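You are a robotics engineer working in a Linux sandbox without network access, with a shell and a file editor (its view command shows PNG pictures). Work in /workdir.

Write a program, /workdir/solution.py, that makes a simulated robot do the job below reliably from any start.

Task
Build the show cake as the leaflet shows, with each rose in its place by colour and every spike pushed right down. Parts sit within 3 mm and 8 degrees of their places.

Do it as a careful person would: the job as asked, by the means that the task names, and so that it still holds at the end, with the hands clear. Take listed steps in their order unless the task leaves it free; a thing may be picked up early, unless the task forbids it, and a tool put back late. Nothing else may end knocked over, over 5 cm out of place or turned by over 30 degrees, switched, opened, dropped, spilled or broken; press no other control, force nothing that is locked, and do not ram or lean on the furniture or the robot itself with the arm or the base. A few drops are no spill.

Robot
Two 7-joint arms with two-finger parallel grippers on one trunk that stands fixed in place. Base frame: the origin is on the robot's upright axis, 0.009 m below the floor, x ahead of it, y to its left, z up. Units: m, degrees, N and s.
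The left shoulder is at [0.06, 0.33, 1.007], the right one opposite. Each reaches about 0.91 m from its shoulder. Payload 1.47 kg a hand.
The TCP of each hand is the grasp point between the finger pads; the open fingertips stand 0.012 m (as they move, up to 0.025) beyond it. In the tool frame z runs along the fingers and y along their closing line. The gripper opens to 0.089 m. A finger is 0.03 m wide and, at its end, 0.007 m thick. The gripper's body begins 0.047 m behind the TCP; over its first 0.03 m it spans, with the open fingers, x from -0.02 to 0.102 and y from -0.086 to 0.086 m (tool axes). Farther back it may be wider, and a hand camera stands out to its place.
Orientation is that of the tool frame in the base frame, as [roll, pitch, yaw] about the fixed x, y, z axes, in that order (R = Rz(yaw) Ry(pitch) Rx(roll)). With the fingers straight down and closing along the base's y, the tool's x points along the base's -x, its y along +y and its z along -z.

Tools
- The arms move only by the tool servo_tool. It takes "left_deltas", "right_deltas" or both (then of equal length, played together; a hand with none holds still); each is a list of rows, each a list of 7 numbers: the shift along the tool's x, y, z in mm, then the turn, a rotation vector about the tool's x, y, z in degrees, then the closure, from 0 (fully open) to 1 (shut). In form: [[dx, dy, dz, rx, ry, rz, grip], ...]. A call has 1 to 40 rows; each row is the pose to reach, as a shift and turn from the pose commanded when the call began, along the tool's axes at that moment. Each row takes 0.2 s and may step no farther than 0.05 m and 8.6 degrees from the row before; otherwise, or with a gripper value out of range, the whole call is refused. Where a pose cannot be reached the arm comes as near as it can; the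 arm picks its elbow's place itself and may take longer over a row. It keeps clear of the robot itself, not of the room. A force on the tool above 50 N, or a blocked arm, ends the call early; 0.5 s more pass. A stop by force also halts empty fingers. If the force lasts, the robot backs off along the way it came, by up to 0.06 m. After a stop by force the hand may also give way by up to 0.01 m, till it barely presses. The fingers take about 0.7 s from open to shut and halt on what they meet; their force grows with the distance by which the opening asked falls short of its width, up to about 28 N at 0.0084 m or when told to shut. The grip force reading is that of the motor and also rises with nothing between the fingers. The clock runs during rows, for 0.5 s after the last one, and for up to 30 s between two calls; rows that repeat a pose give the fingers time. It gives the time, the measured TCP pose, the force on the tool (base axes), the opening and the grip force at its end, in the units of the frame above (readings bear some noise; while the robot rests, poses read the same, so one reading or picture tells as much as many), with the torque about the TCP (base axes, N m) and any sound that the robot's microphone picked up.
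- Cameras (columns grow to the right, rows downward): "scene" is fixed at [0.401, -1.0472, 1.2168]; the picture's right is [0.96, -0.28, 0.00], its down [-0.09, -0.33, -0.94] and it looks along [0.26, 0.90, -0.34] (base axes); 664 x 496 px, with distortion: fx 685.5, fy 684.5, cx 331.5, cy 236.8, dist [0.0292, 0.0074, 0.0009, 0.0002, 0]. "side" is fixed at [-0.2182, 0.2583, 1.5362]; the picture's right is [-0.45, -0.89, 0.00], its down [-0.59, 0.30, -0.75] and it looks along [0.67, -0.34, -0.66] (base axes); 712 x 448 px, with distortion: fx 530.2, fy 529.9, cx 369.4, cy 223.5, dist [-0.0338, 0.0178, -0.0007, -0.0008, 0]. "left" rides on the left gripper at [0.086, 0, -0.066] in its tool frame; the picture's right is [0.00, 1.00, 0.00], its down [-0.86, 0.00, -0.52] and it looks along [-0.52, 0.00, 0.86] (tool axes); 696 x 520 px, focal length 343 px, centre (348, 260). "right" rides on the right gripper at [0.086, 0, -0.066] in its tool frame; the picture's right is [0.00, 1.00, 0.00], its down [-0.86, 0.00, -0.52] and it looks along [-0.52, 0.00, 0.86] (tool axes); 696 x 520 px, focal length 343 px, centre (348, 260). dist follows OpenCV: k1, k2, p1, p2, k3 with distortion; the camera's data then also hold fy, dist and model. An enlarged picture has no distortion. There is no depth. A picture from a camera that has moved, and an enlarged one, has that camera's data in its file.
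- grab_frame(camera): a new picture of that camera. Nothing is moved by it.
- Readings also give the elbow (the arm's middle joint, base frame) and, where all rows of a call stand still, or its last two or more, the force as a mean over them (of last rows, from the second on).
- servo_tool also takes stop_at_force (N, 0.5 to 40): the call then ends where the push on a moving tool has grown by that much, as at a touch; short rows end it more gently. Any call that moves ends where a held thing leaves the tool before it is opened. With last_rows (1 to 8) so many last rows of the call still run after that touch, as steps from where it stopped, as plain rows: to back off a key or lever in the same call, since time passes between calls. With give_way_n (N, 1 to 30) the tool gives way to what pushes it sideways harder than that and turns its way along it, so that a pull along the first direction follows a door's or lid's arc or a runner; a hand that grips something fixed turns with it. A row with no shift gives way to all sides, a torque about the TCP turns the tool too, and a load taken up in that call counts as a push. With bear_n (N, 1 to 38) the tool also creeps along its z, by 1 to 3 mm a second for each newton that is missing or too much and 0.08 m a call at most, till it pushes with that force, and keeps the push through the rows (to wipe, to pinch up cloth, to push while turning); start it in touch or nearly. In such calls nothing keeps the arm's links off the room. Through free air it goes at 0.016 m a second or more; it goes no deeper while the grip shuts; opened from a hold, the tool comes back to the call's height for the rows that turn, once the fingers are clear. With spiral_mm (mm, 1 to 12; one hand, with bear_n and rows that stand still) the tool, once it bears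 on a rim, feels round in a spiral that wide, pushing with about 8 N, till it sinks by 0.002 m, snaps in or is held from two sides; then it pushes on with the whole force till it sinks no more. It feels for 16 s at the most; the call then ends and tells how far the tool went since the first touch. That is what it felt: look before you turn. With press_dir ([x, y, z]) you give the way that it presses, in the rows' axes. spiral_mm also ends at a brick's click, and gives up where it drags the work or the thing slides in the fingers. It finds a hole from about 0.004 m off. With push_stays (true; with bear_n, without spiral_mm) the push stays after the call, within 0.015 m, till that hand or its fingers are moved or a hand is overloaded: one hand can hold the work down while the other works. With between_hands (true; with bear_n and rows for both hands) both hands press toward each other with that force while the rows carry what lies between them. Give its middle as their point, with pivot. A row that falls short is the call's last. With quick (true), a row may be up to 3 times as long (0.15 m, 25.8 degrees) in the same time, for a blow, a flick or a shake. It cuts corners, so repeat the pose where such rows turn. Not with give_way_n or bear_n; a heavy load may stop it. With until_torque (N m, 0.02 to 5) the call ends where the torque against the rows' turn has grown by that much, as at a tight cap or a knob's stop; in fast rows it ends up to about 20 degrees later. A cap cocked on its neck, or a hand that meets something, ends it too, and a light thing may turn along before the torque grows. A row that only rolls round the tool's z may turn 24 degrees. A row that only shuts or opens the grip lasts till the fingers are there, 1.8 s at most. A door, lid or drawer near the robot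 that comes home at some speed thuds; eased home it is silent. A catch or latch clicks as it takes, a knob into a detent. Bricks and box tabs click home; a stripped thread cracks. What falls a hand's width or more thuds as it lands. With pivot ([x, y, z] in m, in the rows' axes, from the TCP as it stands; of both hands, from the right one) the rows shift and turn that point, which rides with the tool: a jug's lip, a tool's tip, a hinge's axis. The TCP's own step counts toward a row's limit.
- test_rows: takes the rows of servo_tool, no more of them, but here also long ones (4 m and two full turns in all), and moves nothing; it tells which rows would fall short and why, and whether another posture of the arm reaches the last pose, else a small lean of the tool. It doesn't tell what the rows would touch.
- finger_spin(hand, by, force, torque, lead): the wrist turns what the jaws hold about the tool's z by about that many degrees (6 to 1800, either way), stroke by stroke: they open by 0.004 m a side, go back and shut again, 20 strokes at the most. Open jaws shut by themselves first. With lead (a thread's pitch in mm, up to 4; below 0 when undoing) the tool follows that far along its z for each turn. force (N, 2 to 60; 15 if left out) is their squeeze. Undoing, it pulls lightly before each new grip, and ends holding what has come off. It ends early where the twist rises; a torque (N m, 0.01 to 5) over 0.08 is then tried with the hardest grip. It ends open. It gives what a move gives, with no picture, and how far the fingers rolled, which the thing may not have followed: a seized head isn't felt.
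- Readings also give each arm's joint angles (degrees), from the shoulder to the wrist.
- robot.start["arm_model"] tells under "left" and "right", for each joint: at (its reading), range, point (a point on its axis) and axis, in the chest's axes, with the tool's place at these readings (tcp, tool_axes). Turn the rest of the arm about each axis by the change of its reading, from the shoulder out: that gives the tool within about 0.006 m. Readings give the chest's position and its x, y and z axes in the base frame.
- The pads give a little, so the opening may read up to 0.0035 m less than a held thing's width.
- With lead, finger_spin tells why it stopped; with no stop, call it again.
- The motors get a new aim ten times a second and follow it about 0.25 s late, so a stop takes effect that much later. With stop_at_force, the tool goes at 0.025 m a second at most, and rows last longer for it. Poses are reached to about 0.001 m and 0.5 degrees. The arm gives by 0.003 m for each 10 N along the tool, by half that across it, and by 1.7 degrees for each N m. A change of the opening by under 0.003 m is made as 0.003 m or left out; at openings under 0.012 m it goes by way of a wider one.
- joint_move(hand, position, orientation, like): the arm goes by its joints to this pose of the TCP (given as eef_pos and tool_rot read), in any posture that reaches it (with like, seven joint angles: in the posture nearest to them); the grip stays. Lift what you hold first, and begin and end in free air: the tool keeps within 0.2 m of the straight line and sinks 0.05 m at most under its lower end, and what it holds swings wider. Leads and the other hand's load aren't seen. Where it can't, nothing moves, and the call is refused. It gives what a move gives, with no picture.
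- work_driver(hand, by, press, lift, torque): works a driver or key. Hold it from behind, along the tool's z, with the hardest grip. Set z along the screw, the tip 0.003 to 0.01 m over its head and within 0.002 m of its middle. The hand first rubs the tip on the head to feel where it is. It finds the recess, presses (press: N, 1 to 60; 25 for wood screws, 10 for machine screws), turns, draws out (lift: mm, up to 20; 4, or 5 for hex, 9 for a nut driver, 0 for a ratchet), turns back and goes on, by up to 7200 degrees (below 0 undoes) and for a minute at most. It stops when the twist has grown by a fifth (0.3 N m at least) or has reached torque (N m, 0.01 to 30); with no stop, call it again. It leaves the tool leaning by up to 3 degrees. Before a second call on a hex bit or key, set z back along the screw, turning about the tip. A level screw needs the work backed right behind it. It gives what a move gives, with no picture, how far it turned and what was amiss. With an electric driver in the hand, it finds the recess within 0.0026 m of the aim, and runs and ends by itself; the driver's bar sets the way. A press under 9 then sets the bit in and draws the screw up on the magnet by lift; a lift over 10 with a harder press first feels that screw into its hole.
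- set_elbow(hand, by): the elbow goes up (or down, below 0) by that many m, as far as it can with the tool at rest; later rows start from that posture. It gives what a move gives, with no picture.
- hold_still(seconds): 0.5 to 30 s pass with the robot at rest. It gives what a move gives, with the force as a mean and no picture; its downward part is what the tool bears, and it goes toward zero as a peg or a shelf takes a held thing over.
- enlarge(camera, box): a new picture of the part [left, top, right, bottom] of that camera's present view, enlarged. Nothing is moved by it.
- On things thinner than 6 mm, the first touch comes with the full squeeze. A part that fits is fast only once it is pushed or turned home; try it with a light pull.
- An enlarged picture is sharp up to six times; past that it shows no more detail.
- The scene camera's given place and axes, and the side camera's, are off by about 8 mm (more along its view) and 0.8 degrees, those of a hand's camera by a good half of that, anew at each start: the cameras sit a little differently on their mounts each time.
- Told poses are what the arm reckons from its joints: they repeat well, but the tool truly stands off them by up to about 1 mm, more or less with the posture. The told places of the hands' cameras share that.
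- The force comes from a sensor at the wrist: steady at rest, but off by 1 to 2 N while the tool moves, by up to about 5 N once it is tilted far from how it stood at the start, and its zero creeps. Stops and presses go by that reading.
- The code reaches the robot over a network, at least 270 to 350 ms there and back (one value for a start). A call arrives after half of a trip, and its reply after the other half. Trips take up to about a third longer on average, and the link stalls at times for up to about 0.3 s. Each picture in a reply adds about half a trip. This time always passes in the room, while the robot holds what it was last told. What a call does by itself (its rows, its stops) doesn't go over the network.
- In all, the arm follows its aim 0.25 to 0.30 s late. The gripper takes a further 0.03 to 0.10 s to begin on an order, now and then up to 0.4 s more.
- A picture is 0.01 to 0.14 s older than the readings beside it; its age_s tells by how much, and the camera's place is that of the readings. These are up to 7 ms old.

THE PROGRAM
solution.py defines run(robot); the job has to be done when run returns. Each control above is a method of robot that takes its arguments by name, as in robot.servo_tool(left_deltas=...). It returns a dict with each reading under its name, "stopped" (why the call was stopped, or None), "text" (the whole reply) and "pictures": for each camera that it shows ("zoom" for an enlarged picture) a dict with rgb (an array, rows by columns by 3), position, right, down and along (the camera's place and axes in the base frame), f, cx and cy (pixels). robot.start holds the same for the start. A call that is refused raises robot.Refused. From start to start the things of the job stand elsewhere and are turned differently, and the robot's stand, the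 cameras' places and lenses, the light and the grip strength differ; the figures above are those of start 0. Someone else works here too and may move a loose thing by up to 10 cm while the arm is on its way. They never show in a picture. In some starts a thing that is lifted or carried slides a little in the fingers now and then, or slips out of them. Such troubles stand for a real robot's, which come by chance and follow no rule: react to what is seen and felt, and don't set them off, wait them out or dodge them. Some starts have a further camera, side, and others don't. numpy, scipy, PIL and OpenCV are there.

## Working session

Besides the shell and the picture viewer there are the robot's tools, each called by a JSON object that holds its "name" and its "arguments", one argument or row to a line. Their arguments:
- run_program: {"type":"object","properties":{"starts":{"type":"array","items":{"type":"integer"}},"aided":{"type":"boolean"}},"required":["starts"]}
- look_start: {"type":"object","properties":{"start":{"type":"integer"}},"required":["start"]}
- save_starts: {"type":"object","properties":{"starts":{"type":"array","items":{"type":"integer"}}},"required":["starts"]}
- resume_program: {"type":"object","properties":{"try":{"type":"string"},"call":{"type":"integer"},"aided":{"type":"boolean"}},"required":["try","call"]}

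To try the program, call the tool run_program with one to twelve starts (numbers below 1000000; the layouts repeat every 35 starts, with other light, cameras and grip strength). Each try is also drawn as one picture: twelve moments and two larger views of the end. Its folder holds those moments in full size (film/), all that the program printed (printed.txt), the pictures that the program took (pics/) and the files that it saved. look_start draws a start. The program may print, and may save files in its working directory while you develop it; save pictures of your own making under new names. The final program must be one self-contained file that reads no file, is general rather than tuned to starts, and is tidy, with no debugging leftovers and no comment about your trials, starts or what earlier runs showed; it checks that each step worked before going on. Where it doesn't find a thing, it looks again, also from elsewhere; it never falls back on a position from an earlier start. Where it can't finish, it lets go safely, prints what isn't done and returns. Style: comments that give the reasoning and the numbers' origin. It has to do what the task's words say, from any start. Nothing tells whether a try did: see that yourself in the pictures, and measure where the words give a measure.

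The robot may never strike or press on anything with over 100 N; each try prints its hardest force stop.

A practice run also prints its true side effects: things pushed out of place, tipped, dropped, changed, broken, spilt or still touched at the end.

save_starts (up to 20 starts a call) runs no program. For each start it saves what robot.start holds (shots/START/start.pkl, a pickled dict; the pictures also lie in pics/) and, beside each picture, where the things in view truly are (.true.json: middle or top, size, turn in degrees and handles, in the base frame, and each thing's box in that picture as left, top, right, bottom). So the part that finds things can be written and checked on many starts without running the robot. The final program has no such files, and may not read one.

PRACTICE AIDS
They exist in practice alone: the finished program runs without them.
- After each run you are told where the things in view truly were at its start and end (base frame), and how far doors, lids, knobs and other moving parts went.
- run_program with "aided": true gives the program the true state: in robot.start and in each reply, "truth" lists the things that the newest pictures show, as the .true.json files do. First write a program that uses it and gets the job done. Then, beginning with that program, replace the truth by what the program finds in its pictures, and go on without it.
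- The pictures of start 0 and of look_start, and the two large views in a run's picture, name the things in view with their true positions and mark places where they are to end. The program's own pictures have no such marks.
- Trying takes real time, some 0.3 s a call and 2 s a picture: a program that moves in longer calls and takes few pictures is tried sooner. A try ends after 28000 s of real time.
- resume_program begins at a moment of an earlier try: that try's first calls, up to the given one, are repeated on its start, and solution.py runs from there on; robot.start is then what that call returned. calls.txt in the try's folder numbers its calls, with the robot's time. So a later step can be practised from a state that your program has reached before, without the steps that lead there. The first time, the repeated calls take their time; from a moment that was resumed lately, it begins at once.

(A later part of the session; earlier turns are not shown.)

```bash
cd /workdir && cat src/a_head.py src/b_kin.py src/c_solid.py
```

```text
"""Build the show cake of the leaflet."""
import collections
import functools
import itertools

import cv2
import numpy as np
from scipy.optimize import least_squares
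from scipy.spatial import ConvexHull
from scipy.spatial.transform import Rotation

MM = 0.001
UP = np.array([0.0, 0.0, 1.0])


class Setback(Exception):
    """A step did not work; the caller may try again or give up safely."""


class Refusal(Setback):
    """The robot did not take a call, and nothing moved."""


class Surprise(Setback):
    """Something is not where it was thought to be: the table needs a new look."""


# ---------------------------------------------------------------- geometry

def unit(v):
    v = np.asarray(v, float)
    return v / np.maximum(norm(v), 1e-12)[..., None]


def norm(v):
    return np.sqrt(np.einsum('...i,...i', v, v))


def frame(p=(0, 0, 0), axes=np.eye(3)):
    """A pose as a 4 x 4 matrix, or a stack of them."""
    pose = np.zeros(np.broadcast_shapes(np.shape(p)[:-1], np.shape(axes)[:-2]) + (4, 4))
    pose[..., :3, :3], pose[..., :3, 3], pose[..., 3, 3] = axes, p, 1
    return pose


def inverse(pose):
    return frame(-pose[:3, :3].T @ pose[:3, 3], pose[:3, :3].T)


def apply(pose, points):
    return np.asarray(points, float) @ pose[:3, :3].T + pose[:3, 3]


def turn(axis, degrees):
    return twist(np.radians(degrees)[..., None] * np.eye(6)[3 + 'xyz'.index(axis)])


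def twist(x):
    """The pose for six numbers: a shift and a rotation vector in radians."""
    return frame(x[..., :3], Rotation.from_rotvec(x[..., 3:]).as_matrix())


def shifted(pose, by):
    return frame(pose[..., :3, 3] + by, pose[..., :3, :3])


def heading(v):
    v = np.asarray(v)
    return np.degrees(np.arctan2(v[..., 1], v[..., 0]))


def direction(azimuth, tilt=90.0):
    """The unit vector that leans from upright by tilt, toward azimuth."""
    a, t = np.radians(azimuth), np.radians(tilt)
    return np.array([np.cos(a) * np.sin(t), np.sin(a) * np.sin(t), np.cos(t)])


def wrap(degrees, period=360.0):
    return (degrees + period / 2) % period - period / 2


def angle(a, b):
    return np.degrees(np.arccos(np.clip(np.sum(unit(a) * unit(b), -1), -1, 1)))


def along(p, axis):
    """The pose at p whose z is axis, reached from upright by the least turn."""
    hinge = np.cross(UP, axis)
    hinge = unit(hinge) if norm(hinge) > 1e-9 else np.array([1.0, 0, 0])
    return twist(np.r_[p, hinge * np.radians(angle(UP, axis))])


def ring(radius, azimuths, z=0.0):
    a = np.radians(np.asarray(azimuths, float))
    return np.c_[radius * np.cos(a), radius * np.sin(a), np.full(len(a), z)]


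def grid(*axes):
    return np.stack(np.meshgrid(*axes, indexing='ij'), -1).reshape(-1, len(axes))


def level(x):
    """The upright pose for x, y, z and a yaw."""
    return frame(x[:3]) @ turn('z', x[3])


def unlevel(pose):
    return np.r_[pose[:3, 3], heading(pose[:3, 0])]


# -------------------------------------------------------------- kinematics

class Chain:
    """One arm's joints, from the model in robot.start.

    The controller follows rows by local steps and can end with a flipped wrist,
    so postures are chosen here and handed to joint_move.
    """

    def __init__(self, start, side):
        model = start['arm_model'][side]
        chest = frame(start['chest position'], np.array(start['chest axes']).T)
        self.at = np.radians(model['at'])
        self.low, self.high = np.radians(model['range']).T
        self.points = apply(chest, model['point'])
        self.axes = unit(np.array(model['axis']) @ chest[:3, :3].T)
        tool_axes = Rotation.from_matrix(np.array(model['tool_axes']).T).as_matrix()
        self.tool = chest @ frame(model['tcp'], tool_axes)
        self.shoulder = self.points[0]
        self.mirror = np.sign(self.axes[0, 2])  # the odd joints of one arm count the other way
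        self.cross = np.array([np.cross(np.eye(3), a) for a in self.axes])

    def forward(self, q):
        """Tool poses, joint places and joint axes for n postures."""
        q = np.atleast_2d(q)
        rot, shift = np.tile(np.eye(3), (len(q), 1, 1)), np.zeros((len(q), 3))
        points, axes = [], []
        for d, point, axis, k in zip((q - self.at).T, self.points, self.axes, self.cross):
            points.append(rot @ point + shift)
            axes.append(rot @ axis)
            d = d[:, None, None]
            rot = rot @ (np.eye(3) + np.sin(d) * k + (1 - np.cos(d)) * (k @ k))
            shift = points[-1] - rot @ point
        moved = np.tile(np.eye(4), (len(q), 1, 1))
        moved[:, :3, :3], moved[:, :3, 3] = rot, shift
        return moved @ self.tool, np.stack(points, 1), np.stack(axes, 1)

    def natural(self, poses):
        """Elbow-up first guesses: the arm in the upright plane through the wrist."""
        out = heading(poses[:, :3, 3] - 0.1 * poses[:, :3, 2] - self.shoulder)
        x, z = poses[:, :3, 0], poses[:, :3, 2]
        level_x = x + (z - UP) * (x[:, 2] / np.maximum(1 - z[:, 2], 1e-6))[:, None]
        q = np.tile(np.radians([0.0, 5, 0, 100, 0, 70, 0]), (len(poses), 1))
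        q[:, 0] = self.mirror * np.radians(out)
        q[:, 6] = self.mirror * np.radians(wrap(out - heading(level_x)))
        return q

    def solve(self, poses, seed=None):
        """Postures for n tool poses by damped least squares, and which of them arrive."""
        poses = np.asarray(poses).reshape(-1, 4, 4)
        q = self.natural(poses) if seed is None else np.broadcast_to(seed, (len(poses), 7))
        # Stay off the joints' ends, and off the straight elbow at 23 degrees.
        low, high = self.low + np.radians(8), self.high - np.radians(8)
        low[3] = np.radians(42)
        rounds = 40 if seed is None else 16
        for i in range(rounds + 1):
            q = np.clip(q, low, high)
            now, points, axes = self.forward(q)
            rot = poses[:, :3, :3] @ now[:, :3, :3].transpose(0, 2, 1)
            error = np.c_[poses[:, :3, 3] - now[:, :3, 3],
                          0.3 * Rotation.from_matrix(rot).as_rotvec()]
            if i == rounds:
                return q, norm(error) < 0.7 * MM
            jac = np.concatenate([np.cross(axes, now[:, None, :3, 3] - points), 0.3 * axes], 2)
            # The spare joint is used to keep the upper arm and the forearm untwisted.
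            wish = -q * [0, 0, 0.3, 0, 0.1, 0, 0] * (seed is None and i < rounds - 12)
            free = np.ones_like(q)
            for _ in range(2):  # the second pass leaves out joints that push on an end
                j = jac * free[:, :, None]
                jt = j.transpose(0, 2, 1)
                rest = error[:, :, None] - jt @ wish[:, :, None]
                step = wish * free + (j @ np.linalg.solve(jt @ j + 1e-4 * np.eye(6), rest))[:, :, 0]
                free = 1.0 * ~((q <= low) & (step < 0) | (q >= high) & (step > 0))
            q = q + step / np.maximum(1, np.abs(step).max(1, keepdims=True) / 0.35)

    def strain(self, q):
        """How awkward postures are: 0 at ease, about 1 near an end or stretched."""
        d = np.degrees(np.atleast_2d(q))
        room = np.minimum(d - np.degrees(self.low), np.degrees(self.high) - d)
        return (np.sum(np.clip((25 - room) / 20, 0, None) ** 2, 1) * 0.5
                + np.clip((62 - d[:, 3]) / 20, 0, None) ** 2
                + (d[:, 2] / 90) ** 2 + (d[:, 4] / 150) ** 2)


# ------------------------------------------------------------------ solids
# An obstacle is anything that, called with points, gives their distances from it.

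def rod(a, b, radius):
    def distance(p):
        t = np.clip((p - a) @ (b - a) / max((b - a) @ (b - a), 1e-12), 0, 1)
        return norm(p - a - t[..., None] * (b - a)) - radius
    return distance


def floor_at(height):
    return lambda p: p[..., 2] - height


def padded(obstacle, by):
    return lambda p: obstacle(p) - by


def clearance(obstacles, centres, radii):
    """The least gap between the obstacles and each of n sets of balls."""
    return np.min([(obstacle(centres) - radii).min(-1) for obstacle in obstacles], 0, initial=1)


def placed(poses, balls):
    """Balls (x, y, z, radius) carried to each of n poses, as clearance takes them."""
    poses = np.asarray(poses).reshape(-1, 4, 4)
    return balls[:, :3] @ poses[:, :3, :3].transpose(0, 2, 1) + poses[:, None, :3, 3], balls[:, 3]


class Piece:
    """A convex lump of one colour, given in mm. The true outline strays from it by rough."""

    def __init__(self, colour, corners, rough=0.0):
        hull = ConvexHull(np.asarray(corners) * MM)
        planes = np.unique(hull.equations.round(7), axis=0)
        self.colour, self.rough, self.corners = colour, rough * MM, hull.points[hull.vertices]
        self.normals, self.offsets = planes[:, :3], planes[:, 3]
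        self.half = np.ptp(self.corners, axis=0) / 2
        self.middle = self.corners.min(0) + self.half
        self.radius = norm(self.corners - self.middle).max()

    def distance(self, points):
        return (points @ self.normals.T + self.offsets).max(-1)

    def exits(self, points, rays, margin):
        """How far on from each point its line leaves the piece; -inf where it misses it."""
        slopes = rays @ self.normals.T + 1e-12
        t = (margin - points @ self.normals.T - self.offsets) / slopes
        enter, leave = np.where(slopes < 0, t, -9).max(1), np.where(slopes > 0, t, 9).min(1)
        return np.where(enter < leave, leave, -np.inf)


class Lathe(Piece):
    """A round piece, from (radius, height) pairs."""

    def __init__(self, colour, profile, rough=0.0, at=(0, 0, 0)):
        azimuths = np.arange(0, 360, 20 if max(profile)[0] < 20 else 7.5)
        super().__init__(colour, np.concatenate([ring(r, azimuths, z) for r, z in profile]) + at, rough)

    def distance(self, points):
        p = points - self.middle
        out, up = norm(p[:, :2]) - self.half[0], np.abs(p[:, 2]) - self.half[2]
        return np.where((out > 0) & (up > 0), np.hypot(out, up), np.maximum(out, up))


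class Shape:
    """Pieces that make one rigid body."""

    def __init__(self, pieces):
        self.pieces = pieces
        self.corners = np.concatenate([piece.corners for piece in pieces])
        self.middle = (self.corners.min(0) + self.corners.max(0)) / 2
        self.radius = norm(self.corners - self.middle).max()
        self.bounds = np.array([(*piece.middle, piece.radius) for piece in pieces])


class Thing:
    """A shape at a pose, enlarged by a factor. It serves as an obstacle too."""

    def __init__(self, shape, pose, size=1.0):
        self.shape, self.pose, self.size = shape, pose, size

    def at(self, points):
        return apply(self.pose, self.size * np.asarray(points))

    def local(self, points):
        return (points - self.pose[:3, 3]) @ self.pose[:3, :3] / self.size

    def posed(self, pose):
        return Thing(self.shape, pose, self.size)

    @property
    def middle(self):
        return self.at(self.shape.middle)

    @property
    def tilt(self):
        return angle(self.pose[:3, 2], UP)

    @property
    def foot(self):
        return self.at(self.shape.corners)[:, 2].min()

    def overlaps(self, other):
        if not self.shape.rests:  # a holder has parts over it, but nothing in it
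            return self(other.middle[None])[0] < -5 * MM
        return other(self.at(self.shape.core.middle * UP)[None])[0] < 2.5 * MM

    def balls(self):
        """Its corners and its axis as small balls, for when it is carried."""
        corners = self.shape.corners
        points = np.r_[corners[::3], np.linspace(0, corners[:, 2].max(), 9)[:, None] * UP]
        return np.c_[self.at(points), np.full(len(points), 2 * MM)]

    def __call__(self, points):
        distances = norm(points - self.middle) - self.size * self.shape.radius
        near = distances < 0.1
        if near.any():
            local = self.local(points[near])
            distances[near] = self.size * np.min([p.distance(local) for p in self.shape.pieces], 0)
        return distances

    def crossed(self, points, eye, margin=0.0):
        """For each piece on some lines of sight: which, and how far from their points they leave it."""
        local, eye, bounds = self.local(points), self.local(eye), self.shape.bounds
        rays, to_middles = unit(eye - local), bounds[:, :3] - eye
        near = norm(to_middles) ** 2 - (rays @ to_middles.T) ** 2 < (bounds[:, 3] + margin) ** 2
        for i in np.flatnonzero(near.any(0)):
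            lines, piece = np.flatnonzero(near[:, i]), self.shape.pieces[i]
            yield piece, lines, piece.exits(local[lines], rays[lines], margin)


# ----------------------------------------------------------------- gripper

FULL_OPENING = 0.089


def fingertip(opening):
    """How far the tips stand beyond the TCP: they swing on links of 55 mm."""
    return np.sqrt(0.055 ** 2 - (0.0355 - (FULL_OPENING - opening) / 2) ** 2) - 0.030


def finger_balls(opening):
    """Both fingers as balls: a plate 7 mm thick, backed by a rib up to 13 mm, then the links."""
    tip, y = fingertip(opening) / MM, opening / 2 / MM
    balls = [(x, y + 3.5, tip - 3.5, 3.5) for x in np.linspace(-11.5, 11.5, 6)]
    balls += [(x, y + 3.5, tip - z, 3.5) for x in (-11.5, 11.5) for z in range(8, 39, 5)]
    balls += [(x, y + 6.5, tip - z, 6.5) for x in (-3.5, 3.5) for z in (13, 19, 26, 33, 40)]
    balls += [(x, y + 9, tip - 48, 10) for x in (-5, 5)]
    balls += [(0, y + 9 + k * (30 - y) / 3, tip - 48 - 11 * k, 15) for k in (1, 2)]
    balls += [(0, y + 28, tip - 66, 12), (0, 0.6 * y + 44, tip - 82, 16), (0, 0.3 * y + 44, tip - 100, 16)]
    balls = np.array(balls) * MM
    return np.r_[balls, balls * [1, -1, 1, 1]]


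# Housing, plug, camera with its stalk and flange, as the cameras show them (mm, tool axes).
BODY_BALLS = MM * np.array(
    [(x, y, -61, 15) for x in (-12, 12) for y in (-38, -19, 0, 19, 38)]
    + [(0, y, -82, 33) for y in (-26, 0, 26)] + [(0, y, -112, 40) for y in (-18, 18)]
    + [(-46, 0, z, 22) for z in (-95, -120)] + [(90, 0, -73, 26)]
    + [(x, 0, z, 13) for x, z in ((74, -87), (61, -97), (48, -107))]
    + [(0, 0, -z, 55) for z in (150, 185, 220, 255)])


def hand_balls(*openings):
    return np.concatenate([*map(finger_balls, openings), BODY_BALLS])


@functools.lru_cache(None)
def hand_shape(opening_mm):
    """The hand as blocks, to tell what it hides."""
    tip, y = fingertip(opening_mm * MM) / MM, opening_mm / 2
    blocks = [grid((-half, half), (side * y, side * (y + thick)), (tip - top, tip - end))
              for side in (-1, 1) for half, thick, end, top in
              ((15, 7, 0, 40), (9, 13, 8, 40), (13, 20, 38, 60), (15, 45, 55, 85))]
    blocks += [grid((-25, 25), (-52, 52), (-70, -47)), grid((-40, 40), (-56, 56), (-260, -70))]
    return Shape([Piece(None, corners) for corners in blocks])


# ------------------------------------------------------------------- parts
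# All sizes were measured in the hand cameras' pictures. One factor, found anew at
# each start, enlarges them all. A part's origin is the tip of its spike or its foot.

class Kind(Shape):
    """A sort of thing on the table."""

    def __init__(self, name, pieces, core, blur, spot, period=0, rests=(), spike=0, grips=()):
        super().__init__(pieces)
        self.name = name
        self.core = pieces[core]  # the piece that is looked for first,
        self.blur = blur * MM  # in pictures blurred by this much,
        self.spot = spot * MM  # as a spot narrower than this
        self.period = period  # the turn after which it looks the same; 0 if it is round
        self.rests = rests  # the tilts at which it comes to rest; none if it only stands
        self.spike = spike * MM  # how deep it goes into its place
        self.grips = grips  # how to hold it: height and width (mm), and the turn of the jaws


def gold_rims(places, radius):
    return [Lathe('rim', [(radius, -0.1), (radius, 0.1)], at=place / MM) for place in places]


def rose(colour):
    bloom = [(10.5, 21.5), (13, 27), (14.3, 33), (12, 38), (6, 40.5)]
    return Kind(f'{colour} rose', [
        Lathe('green', [(1, 0), (2.5, 3), (2.5, 20)]), Lathe('green', [(8, 19.8), (11, 21.5)], 1.5),
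        Lathe('gold' if colour == 'yellow' else 'rosy', bloom, 1.5)],
        core=2, blur=4, spot=42, rests=(0, 61.5, 90, 138, 180), spike=20, grips=[(30, 29.5, 0)])


def heart_half(side):
    edge = [(0, 38), (2, 38), (19.3, 55), (22.7, 60), (24, 66), (23, 71), (19.5, 75), (16, 77.3),
            (11, 78), (5, 75.5), (0, 69)]
    return Piece('gold', [(side * x, y, z) for x, z in edge for y in (-2, 2)])


LARGE_TOP, SMALL_TOP, POST_TOP, PILLAR_CAP = 87 * MM, 67 * MM, 92 * MM, 87 * MM
ROSE_HOLES = ring(102 * MM, [-150, -120, -90, -60, -30], LARGE_TOP)
PILLAR_HOLES = ring(66 * MM, [45, 135, -135, -45], LARGE_TOP)
CANDLE_HOLES = ring(35 * MM, [0, 90, 180, -90], SMALL_TOP)
RACK_HOLES = grid(range(-100, 101, 50), [0], [32]) * MM
LARGE_RIMS = gold_rims(ROSE_HOLES, 4.1) + gold_rims(PILLAR_HOLES, 6.6)

PINK_ROSE, RED_ROSE, YELLOW_ROSE = rose('pink'), rose('red'), rose('yellow')
PILLAR = Kind('pillar', [Lathe('white', profile) for profile in (
    [(2, 0), (5, 6), (5, 26)], [(11, 26), (11, 29), (8, 33)], [(8, 33), (7.3, 79)],
    [(7.3, 79), (10, 83), (10, 87)], [(4, 87), (4, 91), (1.3, 96)])],
    core=2, blur=4, spot=32, rests=(0, 90), spike=26, grips=[(85, 21.5, 0)])
CANDLE = Kind('candle', [
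    Lathe('white', [(1.2, 0), (2.5, 3), (2.5, 15.5)]), Lathe('white', [(6, 15.5), (7, 24)]),
    Lathe('orange', [(4, 24), (4, 72.5), (1.5, 76)], 0.5), Lathe(None, [(0.6, 76), (0.6, 80)])],
    core=2, blur=3, spot=16, rests=(0, 93), spike=15.5, grips=[(62, 8.2, 0), (44, 8.2, 0)])
HEART = Kind('heart', [
    heart_half(-1), heart_half(1), Lathe('gold', [(1, 0), (2.5, 3), (2.5, 22)]),
    Lathe('gold', [(7, 22), (7, 31), (2, 38)])],
    core=0, blur=3, spot=55, period=180, rests=(0, 96), spike=21, grips=[(64, 4, 0), (26, 14, 90)])
SMALL_TIER = Kind('small tier', [
    Lathe('gold', [(9, 67), (9, 92)]), Lathe('white', [(76.5, 0), (76.5, 5)], 1.5),
    Lathe('icing', [(49, 5), (49, 64), (46, 66.8)], 1.5)] + gold_rims(CANDLE_HOLES, 4.1),
    core=2, blur=4, spot=120, period=90, rests=(0,), spike=9, grips=[(85, 18.2, 0)])
LARGE_TIER = Kind('large tier', [
    Lathe('icing', [(125, 8), (125, 83), (121, 86.8)], 2), Lathe('gold', [(142, 0), (142, 8)], 2),
    Lathe(None, [(131, 8), (131, 14)])] + LARGE_RIMS, core=0, blur=12, spot=330, period=360)
BLOCK = Kind('block', [Piece('dark', grid((-105, 105), (-85, 85), (0, 32)), 2)],
             core=0, blur=10, spot=220, period=180)
RACK = Kind('rack', [Piece('dark', grid((-126, 126), (-28.5, 28.5), (0, 32)), 2)],
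            core=0, blur=8, spot=90, period=180)
```

```bash
cd /workdir && cat src/d_view.py src/h_plan.py
```

```text
# ---------------------------------------------------------------- pictures

class View:
    """A picture of a hand camera. It follows later corrections of that camera."""

    def __init__(self, picture, arm, lens):
        self.arm, self.lens = arm, lens
        self.rgb, self.f = np.asarray(picture['rgb']), float(picture['f'])
        self.extent = np.array(self.rgb.shape[1::-1])
        self.centre = np.array([picture['cx'], picture['cy']]) - 0.5  # to array indices
        self.told = camera_pose(picture)
        self.shift = np.zeros(3)
        self.hands = [arm.hand(), arm.other.hand()]

    @property
    def pose(self):
        return shifted(self.told @ self.arm.mount_error, self.shift)

    @property
    def eye(self):
        return self.pose[:3, 3]

    def project(self, points):
        pose = self.pose
        p = (np.asarray(points) - pose[:3, 3]) @ pose[:3, :3]
        return self.f * p[..., :2] / np.maximum(p[..., 2:], MM) + self.centre

    def rays(self, pixels):
        xy = (np.asarray(pixels, float) - self.centre) / self.f
        return unit(xy @ self.pose[:3, :2].T + self.pose[:3, 2])

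    def at_height(self, pixels, z):
        rays = self.rays(pixels)
        return self.eye + rays * (z - self.eye[2]) / np.minimum(rays[..., 2:], -1e-3)

    def pixels_per_metre(self, point):
        pose = self.pose
        return self.f / max((point - pose[:3, 3]) @ pose[:3, 2], 0.03)

    def shows(self, points, border=3):
        uv = self.project(points)
        return np.all((uv > border) & (uv < self.extent - 1 - border), -1)

    def mask(self, things):
        """Which pixels the things cover."""
        mask = np.zeros(self.rgb.shape[:2], np.uint8)
        for thing in things:
            for piece in thing.shape.pieces:
                corners = thing.at(piece.corners)
                corners = corners[(corners - self.eye) @ self.pose[:3, 2] > 5 * MM]
                if len(corners):
                    cv2.fillConvexPoly(mask, cv2.convexHull(self.project(corners).astype(np.int32)), 1)
        return cv2.dilate(mask, np.ones((7, 7), np.uint8)) > 0


def camera_pose(picture):
    axes = np.array([picture['right'], picture['down'], picture['along']]).T
    return frame(picture['position'], Rotation.from_matrix(axes).as_matrix())


def sample(image, pixels, border=cv2.BORDER_REPLICATE):
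    """An image's values between its pixels."""
    uv = np.asarray(pixels, np.float32).reshape(-1, 2)
    rows = np.resize(uv, (len(uv) // 512 + 1, 512, 2))  # OpenCV takes no very long rows
    values = cv2.remap(np.asarray(image, np.float32), rows, None, cv2.INTER_LINEAR, borderMode=border)
    return values.reshape(-1, *image.shape[2:])[:len(uv)].reshape(np.shape(pixels)[:-1] + image.shape[2:])


# How much a pixel is of each colour: the least of some measures of its shares of red,
# green and blue and of its brightness, all taken against the icing's to undo the
# camera's cast. Each measure is about 0 for the backgrounds and 2 for the colour itself.
COLOURS = {
    'rosy': lambda r, g, b, bright: [(0.315 - g) / 0.03, (r - 0.38) / 0.04, 0 * r + 2.5],
    'gold': lambda r, g, b, bright: [(0.28 - b) / 0.04, (g - 0.27) / 0.015],
    'orange': lambda r, g, b, bright: [(r - 0.47) / 0.04, (0.37 - g) / 0.03, (g - 0.22) / 0.03],
    'green': lambda r, g, b, bright: [(g - 0.35) / 0.04, (g - r + 0.09) / 0.07],
    'icing': lambda r, g, b, bright: [(b - r + 0.1) / 0.04, 0 * r + 2],
    'white': lambda r, g, b, bright: [(0.065 - np.hypot(r - 0.375, b - 0.285)) / 0.022,
                                      (bright - 0.2) / 0.12],
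    'rim': lambda r, g, b, bright: [-np.log(2 * b * bright + 0.02) / 0.3, 0 * r + 6],
    'dark': lambda r, g, b, bright: [np.log(0.22 / (g * bright)) / 0.18, (r - g - 0.03) / 0.01],
}


def shares(rgb, icing):
    """The shares of red, green and blue, and the brightness. The 2 tames dark grain."""
    even = (np.asarray(rgb, np.float32) + 2) / icing
    return *np.moveaxis(even / even.sum(-1, keepdims=True), -1, 0), even.mean(-1)


@functools.lru_cache(32)
def sharp_shade(view, colour):
    rgb = cv2.GaussianBlur(view.rgb.astype(np.float32), (0, 0), 0.7)
    measures = COLOURS[colour](*shares(rgb, view.arm.icing[view.lens]))
    return np.maximum(np.min(measures, 0), 0).astype(np.float32)


@functools.lru_cache(96)
def shade(view, colour, half_octaves):
    """The picture in one of those colours, blurred by that many half octaves over a pixel."""
    sharp, blur = sharp_shade(view, colour), 2 ** (half_octaves / 2)
    if blur < 5:
        return cv2.GaussianBlur(sharp, (0, 0), blur)
    for _ in range(3):  # three box filters are as good as a Gaussian one, and quicker
        sharp = cv2.blur(sharp, (2 * int(blur) + 1,) * 2)
    return sharp


def hidden(points, eye, things, margin=MM):
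    covered = np.zeros(len(points), bool)
    for thing in things:
        for _, lines, exits in thing.crossed(points, eye, margin):
            covered[lines] |= (exits > 2.5 * MM + 2 * margin) & (exits < norm(eye - points[lines]))
    return covered


def piece_outline(view, corners, scale):
    """Points at even steps round a convex piece, their outward normals, and the step in mm."""
    uv = view.project(corners)
    loop = cv2.convexHull(uv.astype(np.float32), returnPoints=False)[:, 0]
    loop = np.r_[loop, loop[0]]
    sides = np.diff(uv[loop], axis=0)
    way = np.r_[0, np.cumsum(norm(sides) + 1e-9)] / scale / MM
    count = int(np.clip(way[-1] / 2, 16, 40))
    stops = np.interp((np.arange(count) + 0.5) * way[-1] / count, way, np.arange(len(way)))
    i, t = stops.astype(int), stops[:, None] % 1
    return (corners[loop[i]] * (1 - t) + corners[loop[i + 1]] * t, unit(sides[i, ::-1] * [1, -1]),
            np.full(count, min(way[-1] / count, 4)))


class Outline:
    """Those stretches of some things' outlines that a picture should show."""

    def __init__(self, view, things, others, roughest=1.0):
        self.view, self.scale = view, view.pixels_per_metre(things[0].middle)
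        pieces = [(thing, piece) for thing in things for piece in thing.shape.pieces
                  if piece.colour and piece.rough <= roughest]
        loops = [piece_outline(view, thing.at(piece.corners), self.scale) for thing, piece in pieces]
        points, normals, lengths = map(np.concatenate, zip(*loops))
        counts = [len(loop[0]) for loop in loops]
        colours = np.repeat([piece.colour for _, piece in pieces], counts)
        roughs = np.repeat([piece.rough for _, piece in pieces], counts)
        beside = points + 0.8 * MM * normals @ view.pose[:3, :2].T
        seen = view.shows(points) & ~hidden(points, view.eye, [*others, *view.hands])
        for thing in things:
            for piece, lines, exits in thing.crossed(beside, view.eye):
                # No edge shows against a piece of the same colour, nor behind any piece.
                seen[lines] &= exits < np.where(colours[lines] == str(piece.colour), -9, 2.5 * MM)
        self.points, self.length = points[seen], lengths[seen].sum()
        self.groups = []
        for colour, rough in sorted(set(zip(colours[seen], roughs[seen]))):
            own = seen & (colours == colour) & (roughs == rough)
            self.groups.append((colour, rough, points[own], normals[own], lengths[own]))

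    def support(self, moves, blur):
        """For each rigid move, along how many mm of the outline the picture has the right edge."""
        total = np.zeros(len(moves))
        to_camera = np.float32(inverse(self.view.pose) @ moves)[:, :3].transpose(1, 0, 2).copy()
        for colour, rough, points, normals, lengths in self.groups:
            reach = max(max(blur, rough) * self.scale, 1.4)
            image = shade(self.view, colour, round(2 * np.log2(0.7 * reach)))
            x, y, z = to_camera @ np.float32(np.r_[points.T, np.ones((1, len(points)))])
            u, v = x / z * self.view.f, y / z * self.view.f
            inside, outside = (cv2.remap(image, u + du, v + dv, cv2.INTER_LINEAR, borderMode=cv2.BORDER_REPLICATE)
                               for du, dv in np.float32([(self.view.centre + k * normals).T for k in (-reach, reach)]))
            total += np.tanh(inside - outside) @ np.float32(lengths)
        return total


STILL = np.eye(4)[None]


def agreement(things, views, others, blur=MM, roughest=1.0):
    """Which share of the things' visible outlines the pictures bear out, and of how many mm."""
    outlines = [Outline(view, things, others, roughest) for view in views]
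    length = sum(outline.length for outline in outlines)
    return sum(outline.support(STILL, blur)[0] for outline in outlines) / (length + 3), length


def worth(thing, views, others):
    """To choose among fits. Where the pictures leave it open, a part is taken to stand."""
    share, length = agreement([thing], views, others)
    if thing.tilt < 19:
        share += 0.03
    elif clearance(others, thing.pose[None, :3, 3], 0) < -3 * MM:  # no hole takes it that slanted
        share -= 0.25
    return (share - 0.3) * length


def best_move(things, views, others, about, doubt, blur, roughest=1.0):
    """The rigid move that lays the things' outlines on the pictures' edges.

    doubt tells how far they may be off: three shifts and three turns (degrees) in the
    frame about. Random tries gather round their best, in ever sharper pictures.
    """
    doubt, back = np.r_[doubt[:3], np.radians(doubt[3:])] + 1e-9, inverse(about)
    finest = max(1.4 / max(view.pixels_per_metre(about[:3, 3]) for view in views), 0.3 * MM)
    dice, x = np.random.default_rng(0), np.zeros(6)
    for blur in np.geomspace(max(blur, finest), finest, 2 + int(np.log2(max(blur / finest, 1)))):
        move = about @ twist(x) @ back
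        moved = [thing.posed(move @ thing.pose) for thing in things]
        outlines = [Outline(view, moved, others, roughest) for view in views]
        points = apply(back, np.concatenate([outline.points for outline in outlines]))
        if len(points) < 5:
            break
        squares = np.mean(points ** 2, 0)
        spread = np.diag(np.minimum(1.3 * blur / np.r_[1, 1, 1, np.sqrt(squares.sum() - squares)], doubt))
        for _ in range(5):
            tries = x + dice.normal(size=(160, len(spread))) @ spread
            moves = about @ twist(tries) @ back @ inverse(move)
            scores = sum(o.support(moves, blur) for o in outlines) - 0.5 * norm(tries / doubt) ** 2
            best = tries[np.argsort(-scores)[:20]]
            x, spread = best.mean(0), (best - x) / np.sqrt(len(best))
    return about @ twist(x) @ back


def refined(thing, views, others, blur, shift=10 * MM, lean=8):
    """The thing at the nearby pose that fits the pictures best."""
    kind, loose = thing.shape, bool(thing.shape.rests)
    doubt = [shift, shift, shift * loose, lean * loose, lean * loose, 15 * bool(kind.period)]
    about = thing.pose @ frame(thing.size * kind.core.middle * UP)
    return thing.posed(best_move([thing], views, others, about, doubt, blur) @ thing.pose)


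def spots(kind, views, known, low, high):
    """Places in a box where several pictures show a spot of the kind's colour, likeliest first."""
    pitch = 1.3 * kind.blur
    cells = grid(*[np.arange(a, b + 1e-6, k * pitch) for a, b, k in zip(low, high, (1, 1, 2))])
    votes = np.zeros((len(cells), 2))
    for view in views:
        scale = view.f / max(view.eye[2] - low[2], 0.1)
        image = shade(view, kind.core.colour, round(2 * np.log2(0.4 * kind.blur * scale)))
        image = cv2.morphologyEx(image, cv2.MORPH_TOPHAT, np.ones((int(1.2 * kind.spot * scale) | 1,) * 2))
        image = cv2.GaussianBlur(np.tanh(image), (0, 0), kind.spot * scale / 7)
        free = ~view.mask([*known, *view.hands])
        votes += sample(np.dstack([image * free, free]), view.project(cells), cv2.BORDER_CONSTANT)
    votes = votes[:, 0] / (votes[:, 1] + 1)  # a single picture can give a half at the most
    cells, votes = cells[votes > 0.3], votes[votes > 0.3]
    while len(cells):
        best = cells[np.argmax(votes)]
        yield best
        apart = norm((cells - best) * [1, 1, 0.4]) > max(0.6 * kind.spot, 0.02)
        cells, votes = cells[apart], votes[apart]


def scanned(thing, moves, views, others, blur):
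    """How well the best of the moves makes the thing fit, and the thing so moved."""
    outlines = [Outline(view, [thing], others) for view in views]
    scores = sum(outline.support(moves, blur) - 0.3 * outline.length for outline in outlines)
    return scores.max(), thing.posed(moves[np.argmax(scores)] @ thing.pose)


def best_first(pairs):
    return [thing for _, thing in sorted(pairs, key=lambda pair: -pair[0])]


def searched(kind, size, place, views, others, table, tilts):
    """The thing of that kind that fits best with its core near place, tilted by one of tilts."""
    core, step = kind.core, max(np.degrees(2 * kind.blur / kind.radius), 12)
    reach = core.half * [1, 1, bool(kind.rests)] + kind.blur
    shifts = grid(*[np.arange(-(r // kind.blur), r // kind.blur + 1) for r in reach - 1e-6]) * kind.blur
    others = [thing for thing in others if thing(place[None])[0] < 0.15]
    bests = []
    for tilt in tilts:
        trials = []
        count = int(360 * np.sin(np.radians(tilt)) / step) + 1
        lies_flat = tilt in kind.rests[1:] or not kind.period
        spins = [0] if lies_flat else np.arange(0, kind.period, 45 if tilt else step)
        for azimuth, spin in itertools.product(np.arange(count) * 360 / count, spins):
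            pose = frame(place) @ turn('z', azimuth) @ turn('x', tilt) @ turn('z', spin)
            thing = Thing(kind, pose @ frame(-size * core.middle * UP), size)
            if not kind.rests:
                thing.pose[2, 3] = table
            moves = frame(size * shifts @ pose[:3, :3].T)
            moves[:, 2, 3] = np.maximum(moves[:, 2, 3], table - thing.foot)
            if tilt:  # only an upright part can have its tip in a hole
                tips = (moves @ thing.pose)[:, None, :3, 3]
                moves[:, 2, 3] -= np.minimum(clearance(others, tips, 0), 0)
            trials.append(scanned(thing, moves, views, others, kind.blur))
        bests.append(max(trials, key=lambda trial: trial[0]))
    return max((refined(thing, views, others, kind.blur) for thing in best_first(bests)[:5]),
               key=lambda thing: worth(thing, views, others))

# ------------------------------------------------------------------ grasps

Grasp = collections.namedtuple('Grasp', 'cost pose width')  # pose: the tool in the part's frame
Plan = collections.namedtuple('Plan', 'cost arm grasp tool posture opening')
Goals = collections.namedtuple('Goals', 'poses spins costs')  # where a part may be let go

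RELEASE = 8 * MM  # the fingers open by this much to let go
HOVER = 10 * MM  # a spike waits this far over its hole while the cameras look


def headroom(part):
    """How far the hand goes straight up and down: the spike leaves its hole, the fingers the part."""
    return max(part.size * part.shape.spike + 0.02, 0.042)


@functools.lru_cache(None)
def grasps(kind, size):
    """All ways to hold a part, the soundest first.

    The pads lie along its axis. The hand may lean about their closing line, and the
    part may sit anywhere from deep between the pads to their very corner.
    """
    part, found = Thing(kind, np.eye(4), size), []
    seats = [(0, 19, 0.0), (0, 13, 0.1), (0, 8, 0.25), (0, 4, 1.0)]  # across, from the tip (mm), cost
    seats += [(side * x, depth, cost) for side in (-1, 1)
              for x, depth, cost in ((8, 15, 0.35), (7, 8, 0.5), (11.5, 3.5, 1.5))]
    for (rank, (height, width, spin)), (x, depth, cost), lean in itertools.product(
            enumerate(kind.grips), seats, range(-144, 145, 12)):
        width *= size * MM
        tip = fingertip(width)
        pose = (frame(size * height * MM * UP) @ turn('z', spin) @ turn('y', 180 + lean)
                @ frame((-x * MM, 0, depth * MM - tip)))
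        pads = grid(np.linspace(-0.016, 0.016, 17), (width / 2 + MM) * np.array([-1, 1]),
                    tip - np.linspace(-0.002, 0.04, 22), [0])
        if clearance([part], *placed(pose, np.r_[pads, BODY_BALLS]))[0] > 0:
            found.append(Grasp(cost + 0.15 * rank + min((lean / 70) ** 2, 1.5), pose, width))
    return sorted(found, key=lambda grasp: grasp.cost)


def reach(arm, tools, openings, obstacles, rise, least=1.2 * MM):
    """What it costs to come straight down on each tool pose, and the postures that far above them."""
    costs, postures = np.full(len(tools), np.inf), np.zeros((len(tools), 7))
    balls, gaps = hand_balls(*openings), np.ones(len(tools))
    left = np.flatnonzero(tools[:, 2, 2] < -0.05)
    for height, obstacle in itertools.product(np.linspace(0, rise, 4), obstacles):
        gaps[left] = np.minimum(gaps[left], clearance([obstacle], *placed(shifted(tools[left], height * UP), balls)))
        left = left[gaps[left] > least]
        if not len(left):
            return costs, postures
    tools, gaps = tools[left], gaps[left]
    low, arrived = arm.chain.solve(tools)
    high, risen = arm.chain.solve(shifted(tools, rise * UP), low)
    robot = [arm.column(), *arm.other.links(arm.other.parked(arm.other.joints))]
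    clear = np.minimum(clearance(obstacles + robot, *arm.limb_balls(low)),
                       clearance(robot, *placed(tools, balls))) > 0.025
    smooth = np.abs(high - low).max(1) < 0.5
    effort = (np.maximum(arm.chain.strain(low), arm.chain.strain(high))
              + np.maximum(1 - gaps / (6 * MM), 0) ** 2 + 3 * (gaps < 0.5 * MM)
              + (angle(tools[:, :3, 2], -UP) / 100) ** 2)
    for failed in arm.failed_poses:
        effort += 2 * (norm((tools - failed)[:, :3].transpose(0, 2, 1)) < [0.6, 0.6, 0.6, 0.02]).all(1)
    costs[left], postures[left] = np.where(arrived & risen & clear & smooth, effort, np.inf), high
    return costs, postures


def spins_of(kind):
    return np.arange(0, 360, 180 if kind is HEART else 10)


def seat_goals(home):
    """The part in its place. Where the fingers would meet the icing, it may drop the last of the way."""
    spins = spins_of(home.shape)
    shorts = [0] if home.shape is SMALL_TIER else [0, 4 * MM, 8 * MM]
    poses = [shifted(home.pose @ turn('z', spins), short * UP) for short in shorts]
    return Goals(np.concatenate(poses), np.tile(spins, len(shorts)), np.repeat(shorts, len(spins)) / (12 * MM))


def rest_goals(table, part, shoulder, anyhow=False):
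    """The part laid down on a bare spot, best with its top toward that shoulder.

    With anyhow, it may also be set on its tip, as flat as the grasp allows.
    """
    poses, spins, costs = [], [], []
    tilts = [tilt for tilt in part.shape.rests if 0 < tilt < 100] or [0]
    if anyhow:
        tilts += [75, 60, 45, 30, 15, 0]
    for (rank, spot), tilt, away, spin in itertools.product(
            enumerate(table.free_spots(part, shoulder)), tilts, range(-150, 181, 30), (0, 180)):
        pose = turn('z', heading(shoulder - spot) + 90 + away) @ turn('x', tilt)
        lying = part.posed(pose @ turn('z', spin + 90 * (part.shape is not HEART)))
        shift = np.r_[(spot - lying.middle)[:2], table.height + 1.5 * MM - lying.foot]
        poses.append(shifted(lying.pose, shift))
        spins.append(spin)
        costs.append(0.5 * rank + (away / 70) ** 2 + abs(tilt - tilts[0]) / 20)
    return Goals(np.reshape(poses, (-1, 4, 4)), np.array(spins), np.array(costs))


def near(obstacles, points):
    """The obstacles that a hand at those points could meet, the nearest first."""
    gaps = [obstacle(np.reshape(points, (-1, 3))).min() for obstacle in obstacles]
    return [obstacles[i] for i in np.argsort(gaps) if gaps[i] < 0.33]


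def plan_transfer(arms, part, goals, obstacles):
    """The best arm and grasp to take the part from where it is to one of the goals, or None."""
    best = Plan(np.inf, *[None] * 5)
    if not len(goals.poses):
        return None
    spins, rise = spins_of(part.shape), headroom(part)
    fitting = (spins[:, None] - goals.spins) % (part.shape.period or 10) == 0
    here, there = near(obstacles, part.middle), near(obstacles, goals.poses[:, :3, 3])
    for grasp, arm in itertools.product(grasps(part.shape, part.size), arms):
        if grasp.cost + 0.3 > best.cost:
            break
        if norm(part.middle - arm.chain.shoulder) > 0.95 or (goals.poses @ grasp.pose)[:, 2, 2].min() > 0:
            continue
        tools = part.pose @ turn('z', spins) @ grasp.pose
        for play, extra in ((11 * MM, 0), (6 * MM, 0.8)):
            taking, postures = reach(arm, tools, (grasp.width, grasp.width + play), here, rise)
            if taking.min() < np.inf:
                break
        if grasp.cost + extra + taking.min() >= best.cost:
            continue
        openings = grasp.width, grasp.width + RELEASE
        leaving = reach(arm, goals.poses @ grasp.pose, openings, there, rise)[0] + goals.costs
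        totals = grasp.cost + extra + taking + np.where(fitting, leaving, np.inf).min(1)
        i = np.argmin(totals)
        if totals[i] < best.cost:
            best = Plan(totals[i], arm, grasp, tools[i], postures[i], grasp.width + play)
    return best if best.arm else None


def plan_press(arms, part, obstacles):
    """The best way to set the shut fingertips on a part's top, or None."""
    top = part.at(part.shape.corners[:, 2].max() * UP)
    # With the flat of one tip, or leaning and with its lower end.
    ways = [(0, 0), (0, 9), (0, -9)] + [(side * lean, side * 11) for side in (-1, 1) for lean in (12, 24)]
    tools = np.concatenate([frame(top) @ turn('z', spins_of(PILLAR)) @ turn('y', 180 + lean)
                            @ frame((-x * MM, 2 * MM, -fingertip(0))) for lean, x in ways])
    plans = []
    for arm in arms:
        costs, postures = reach(arm, tools, [0], near(obstacles, top), headroom(part))
        costs += np.repeat([abs(x) / 30 + abs(lean) / 20 for lean, x in ways], len(tools) // len(ways))
        i = np.argmin(costs)
        plans.append(Plan(costs[i], arm, None, tools[i], postures[i], 0))
    best = min(plans, key=lambda plan: plan.cost)
    return best if best.cost < np.inf else None
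```

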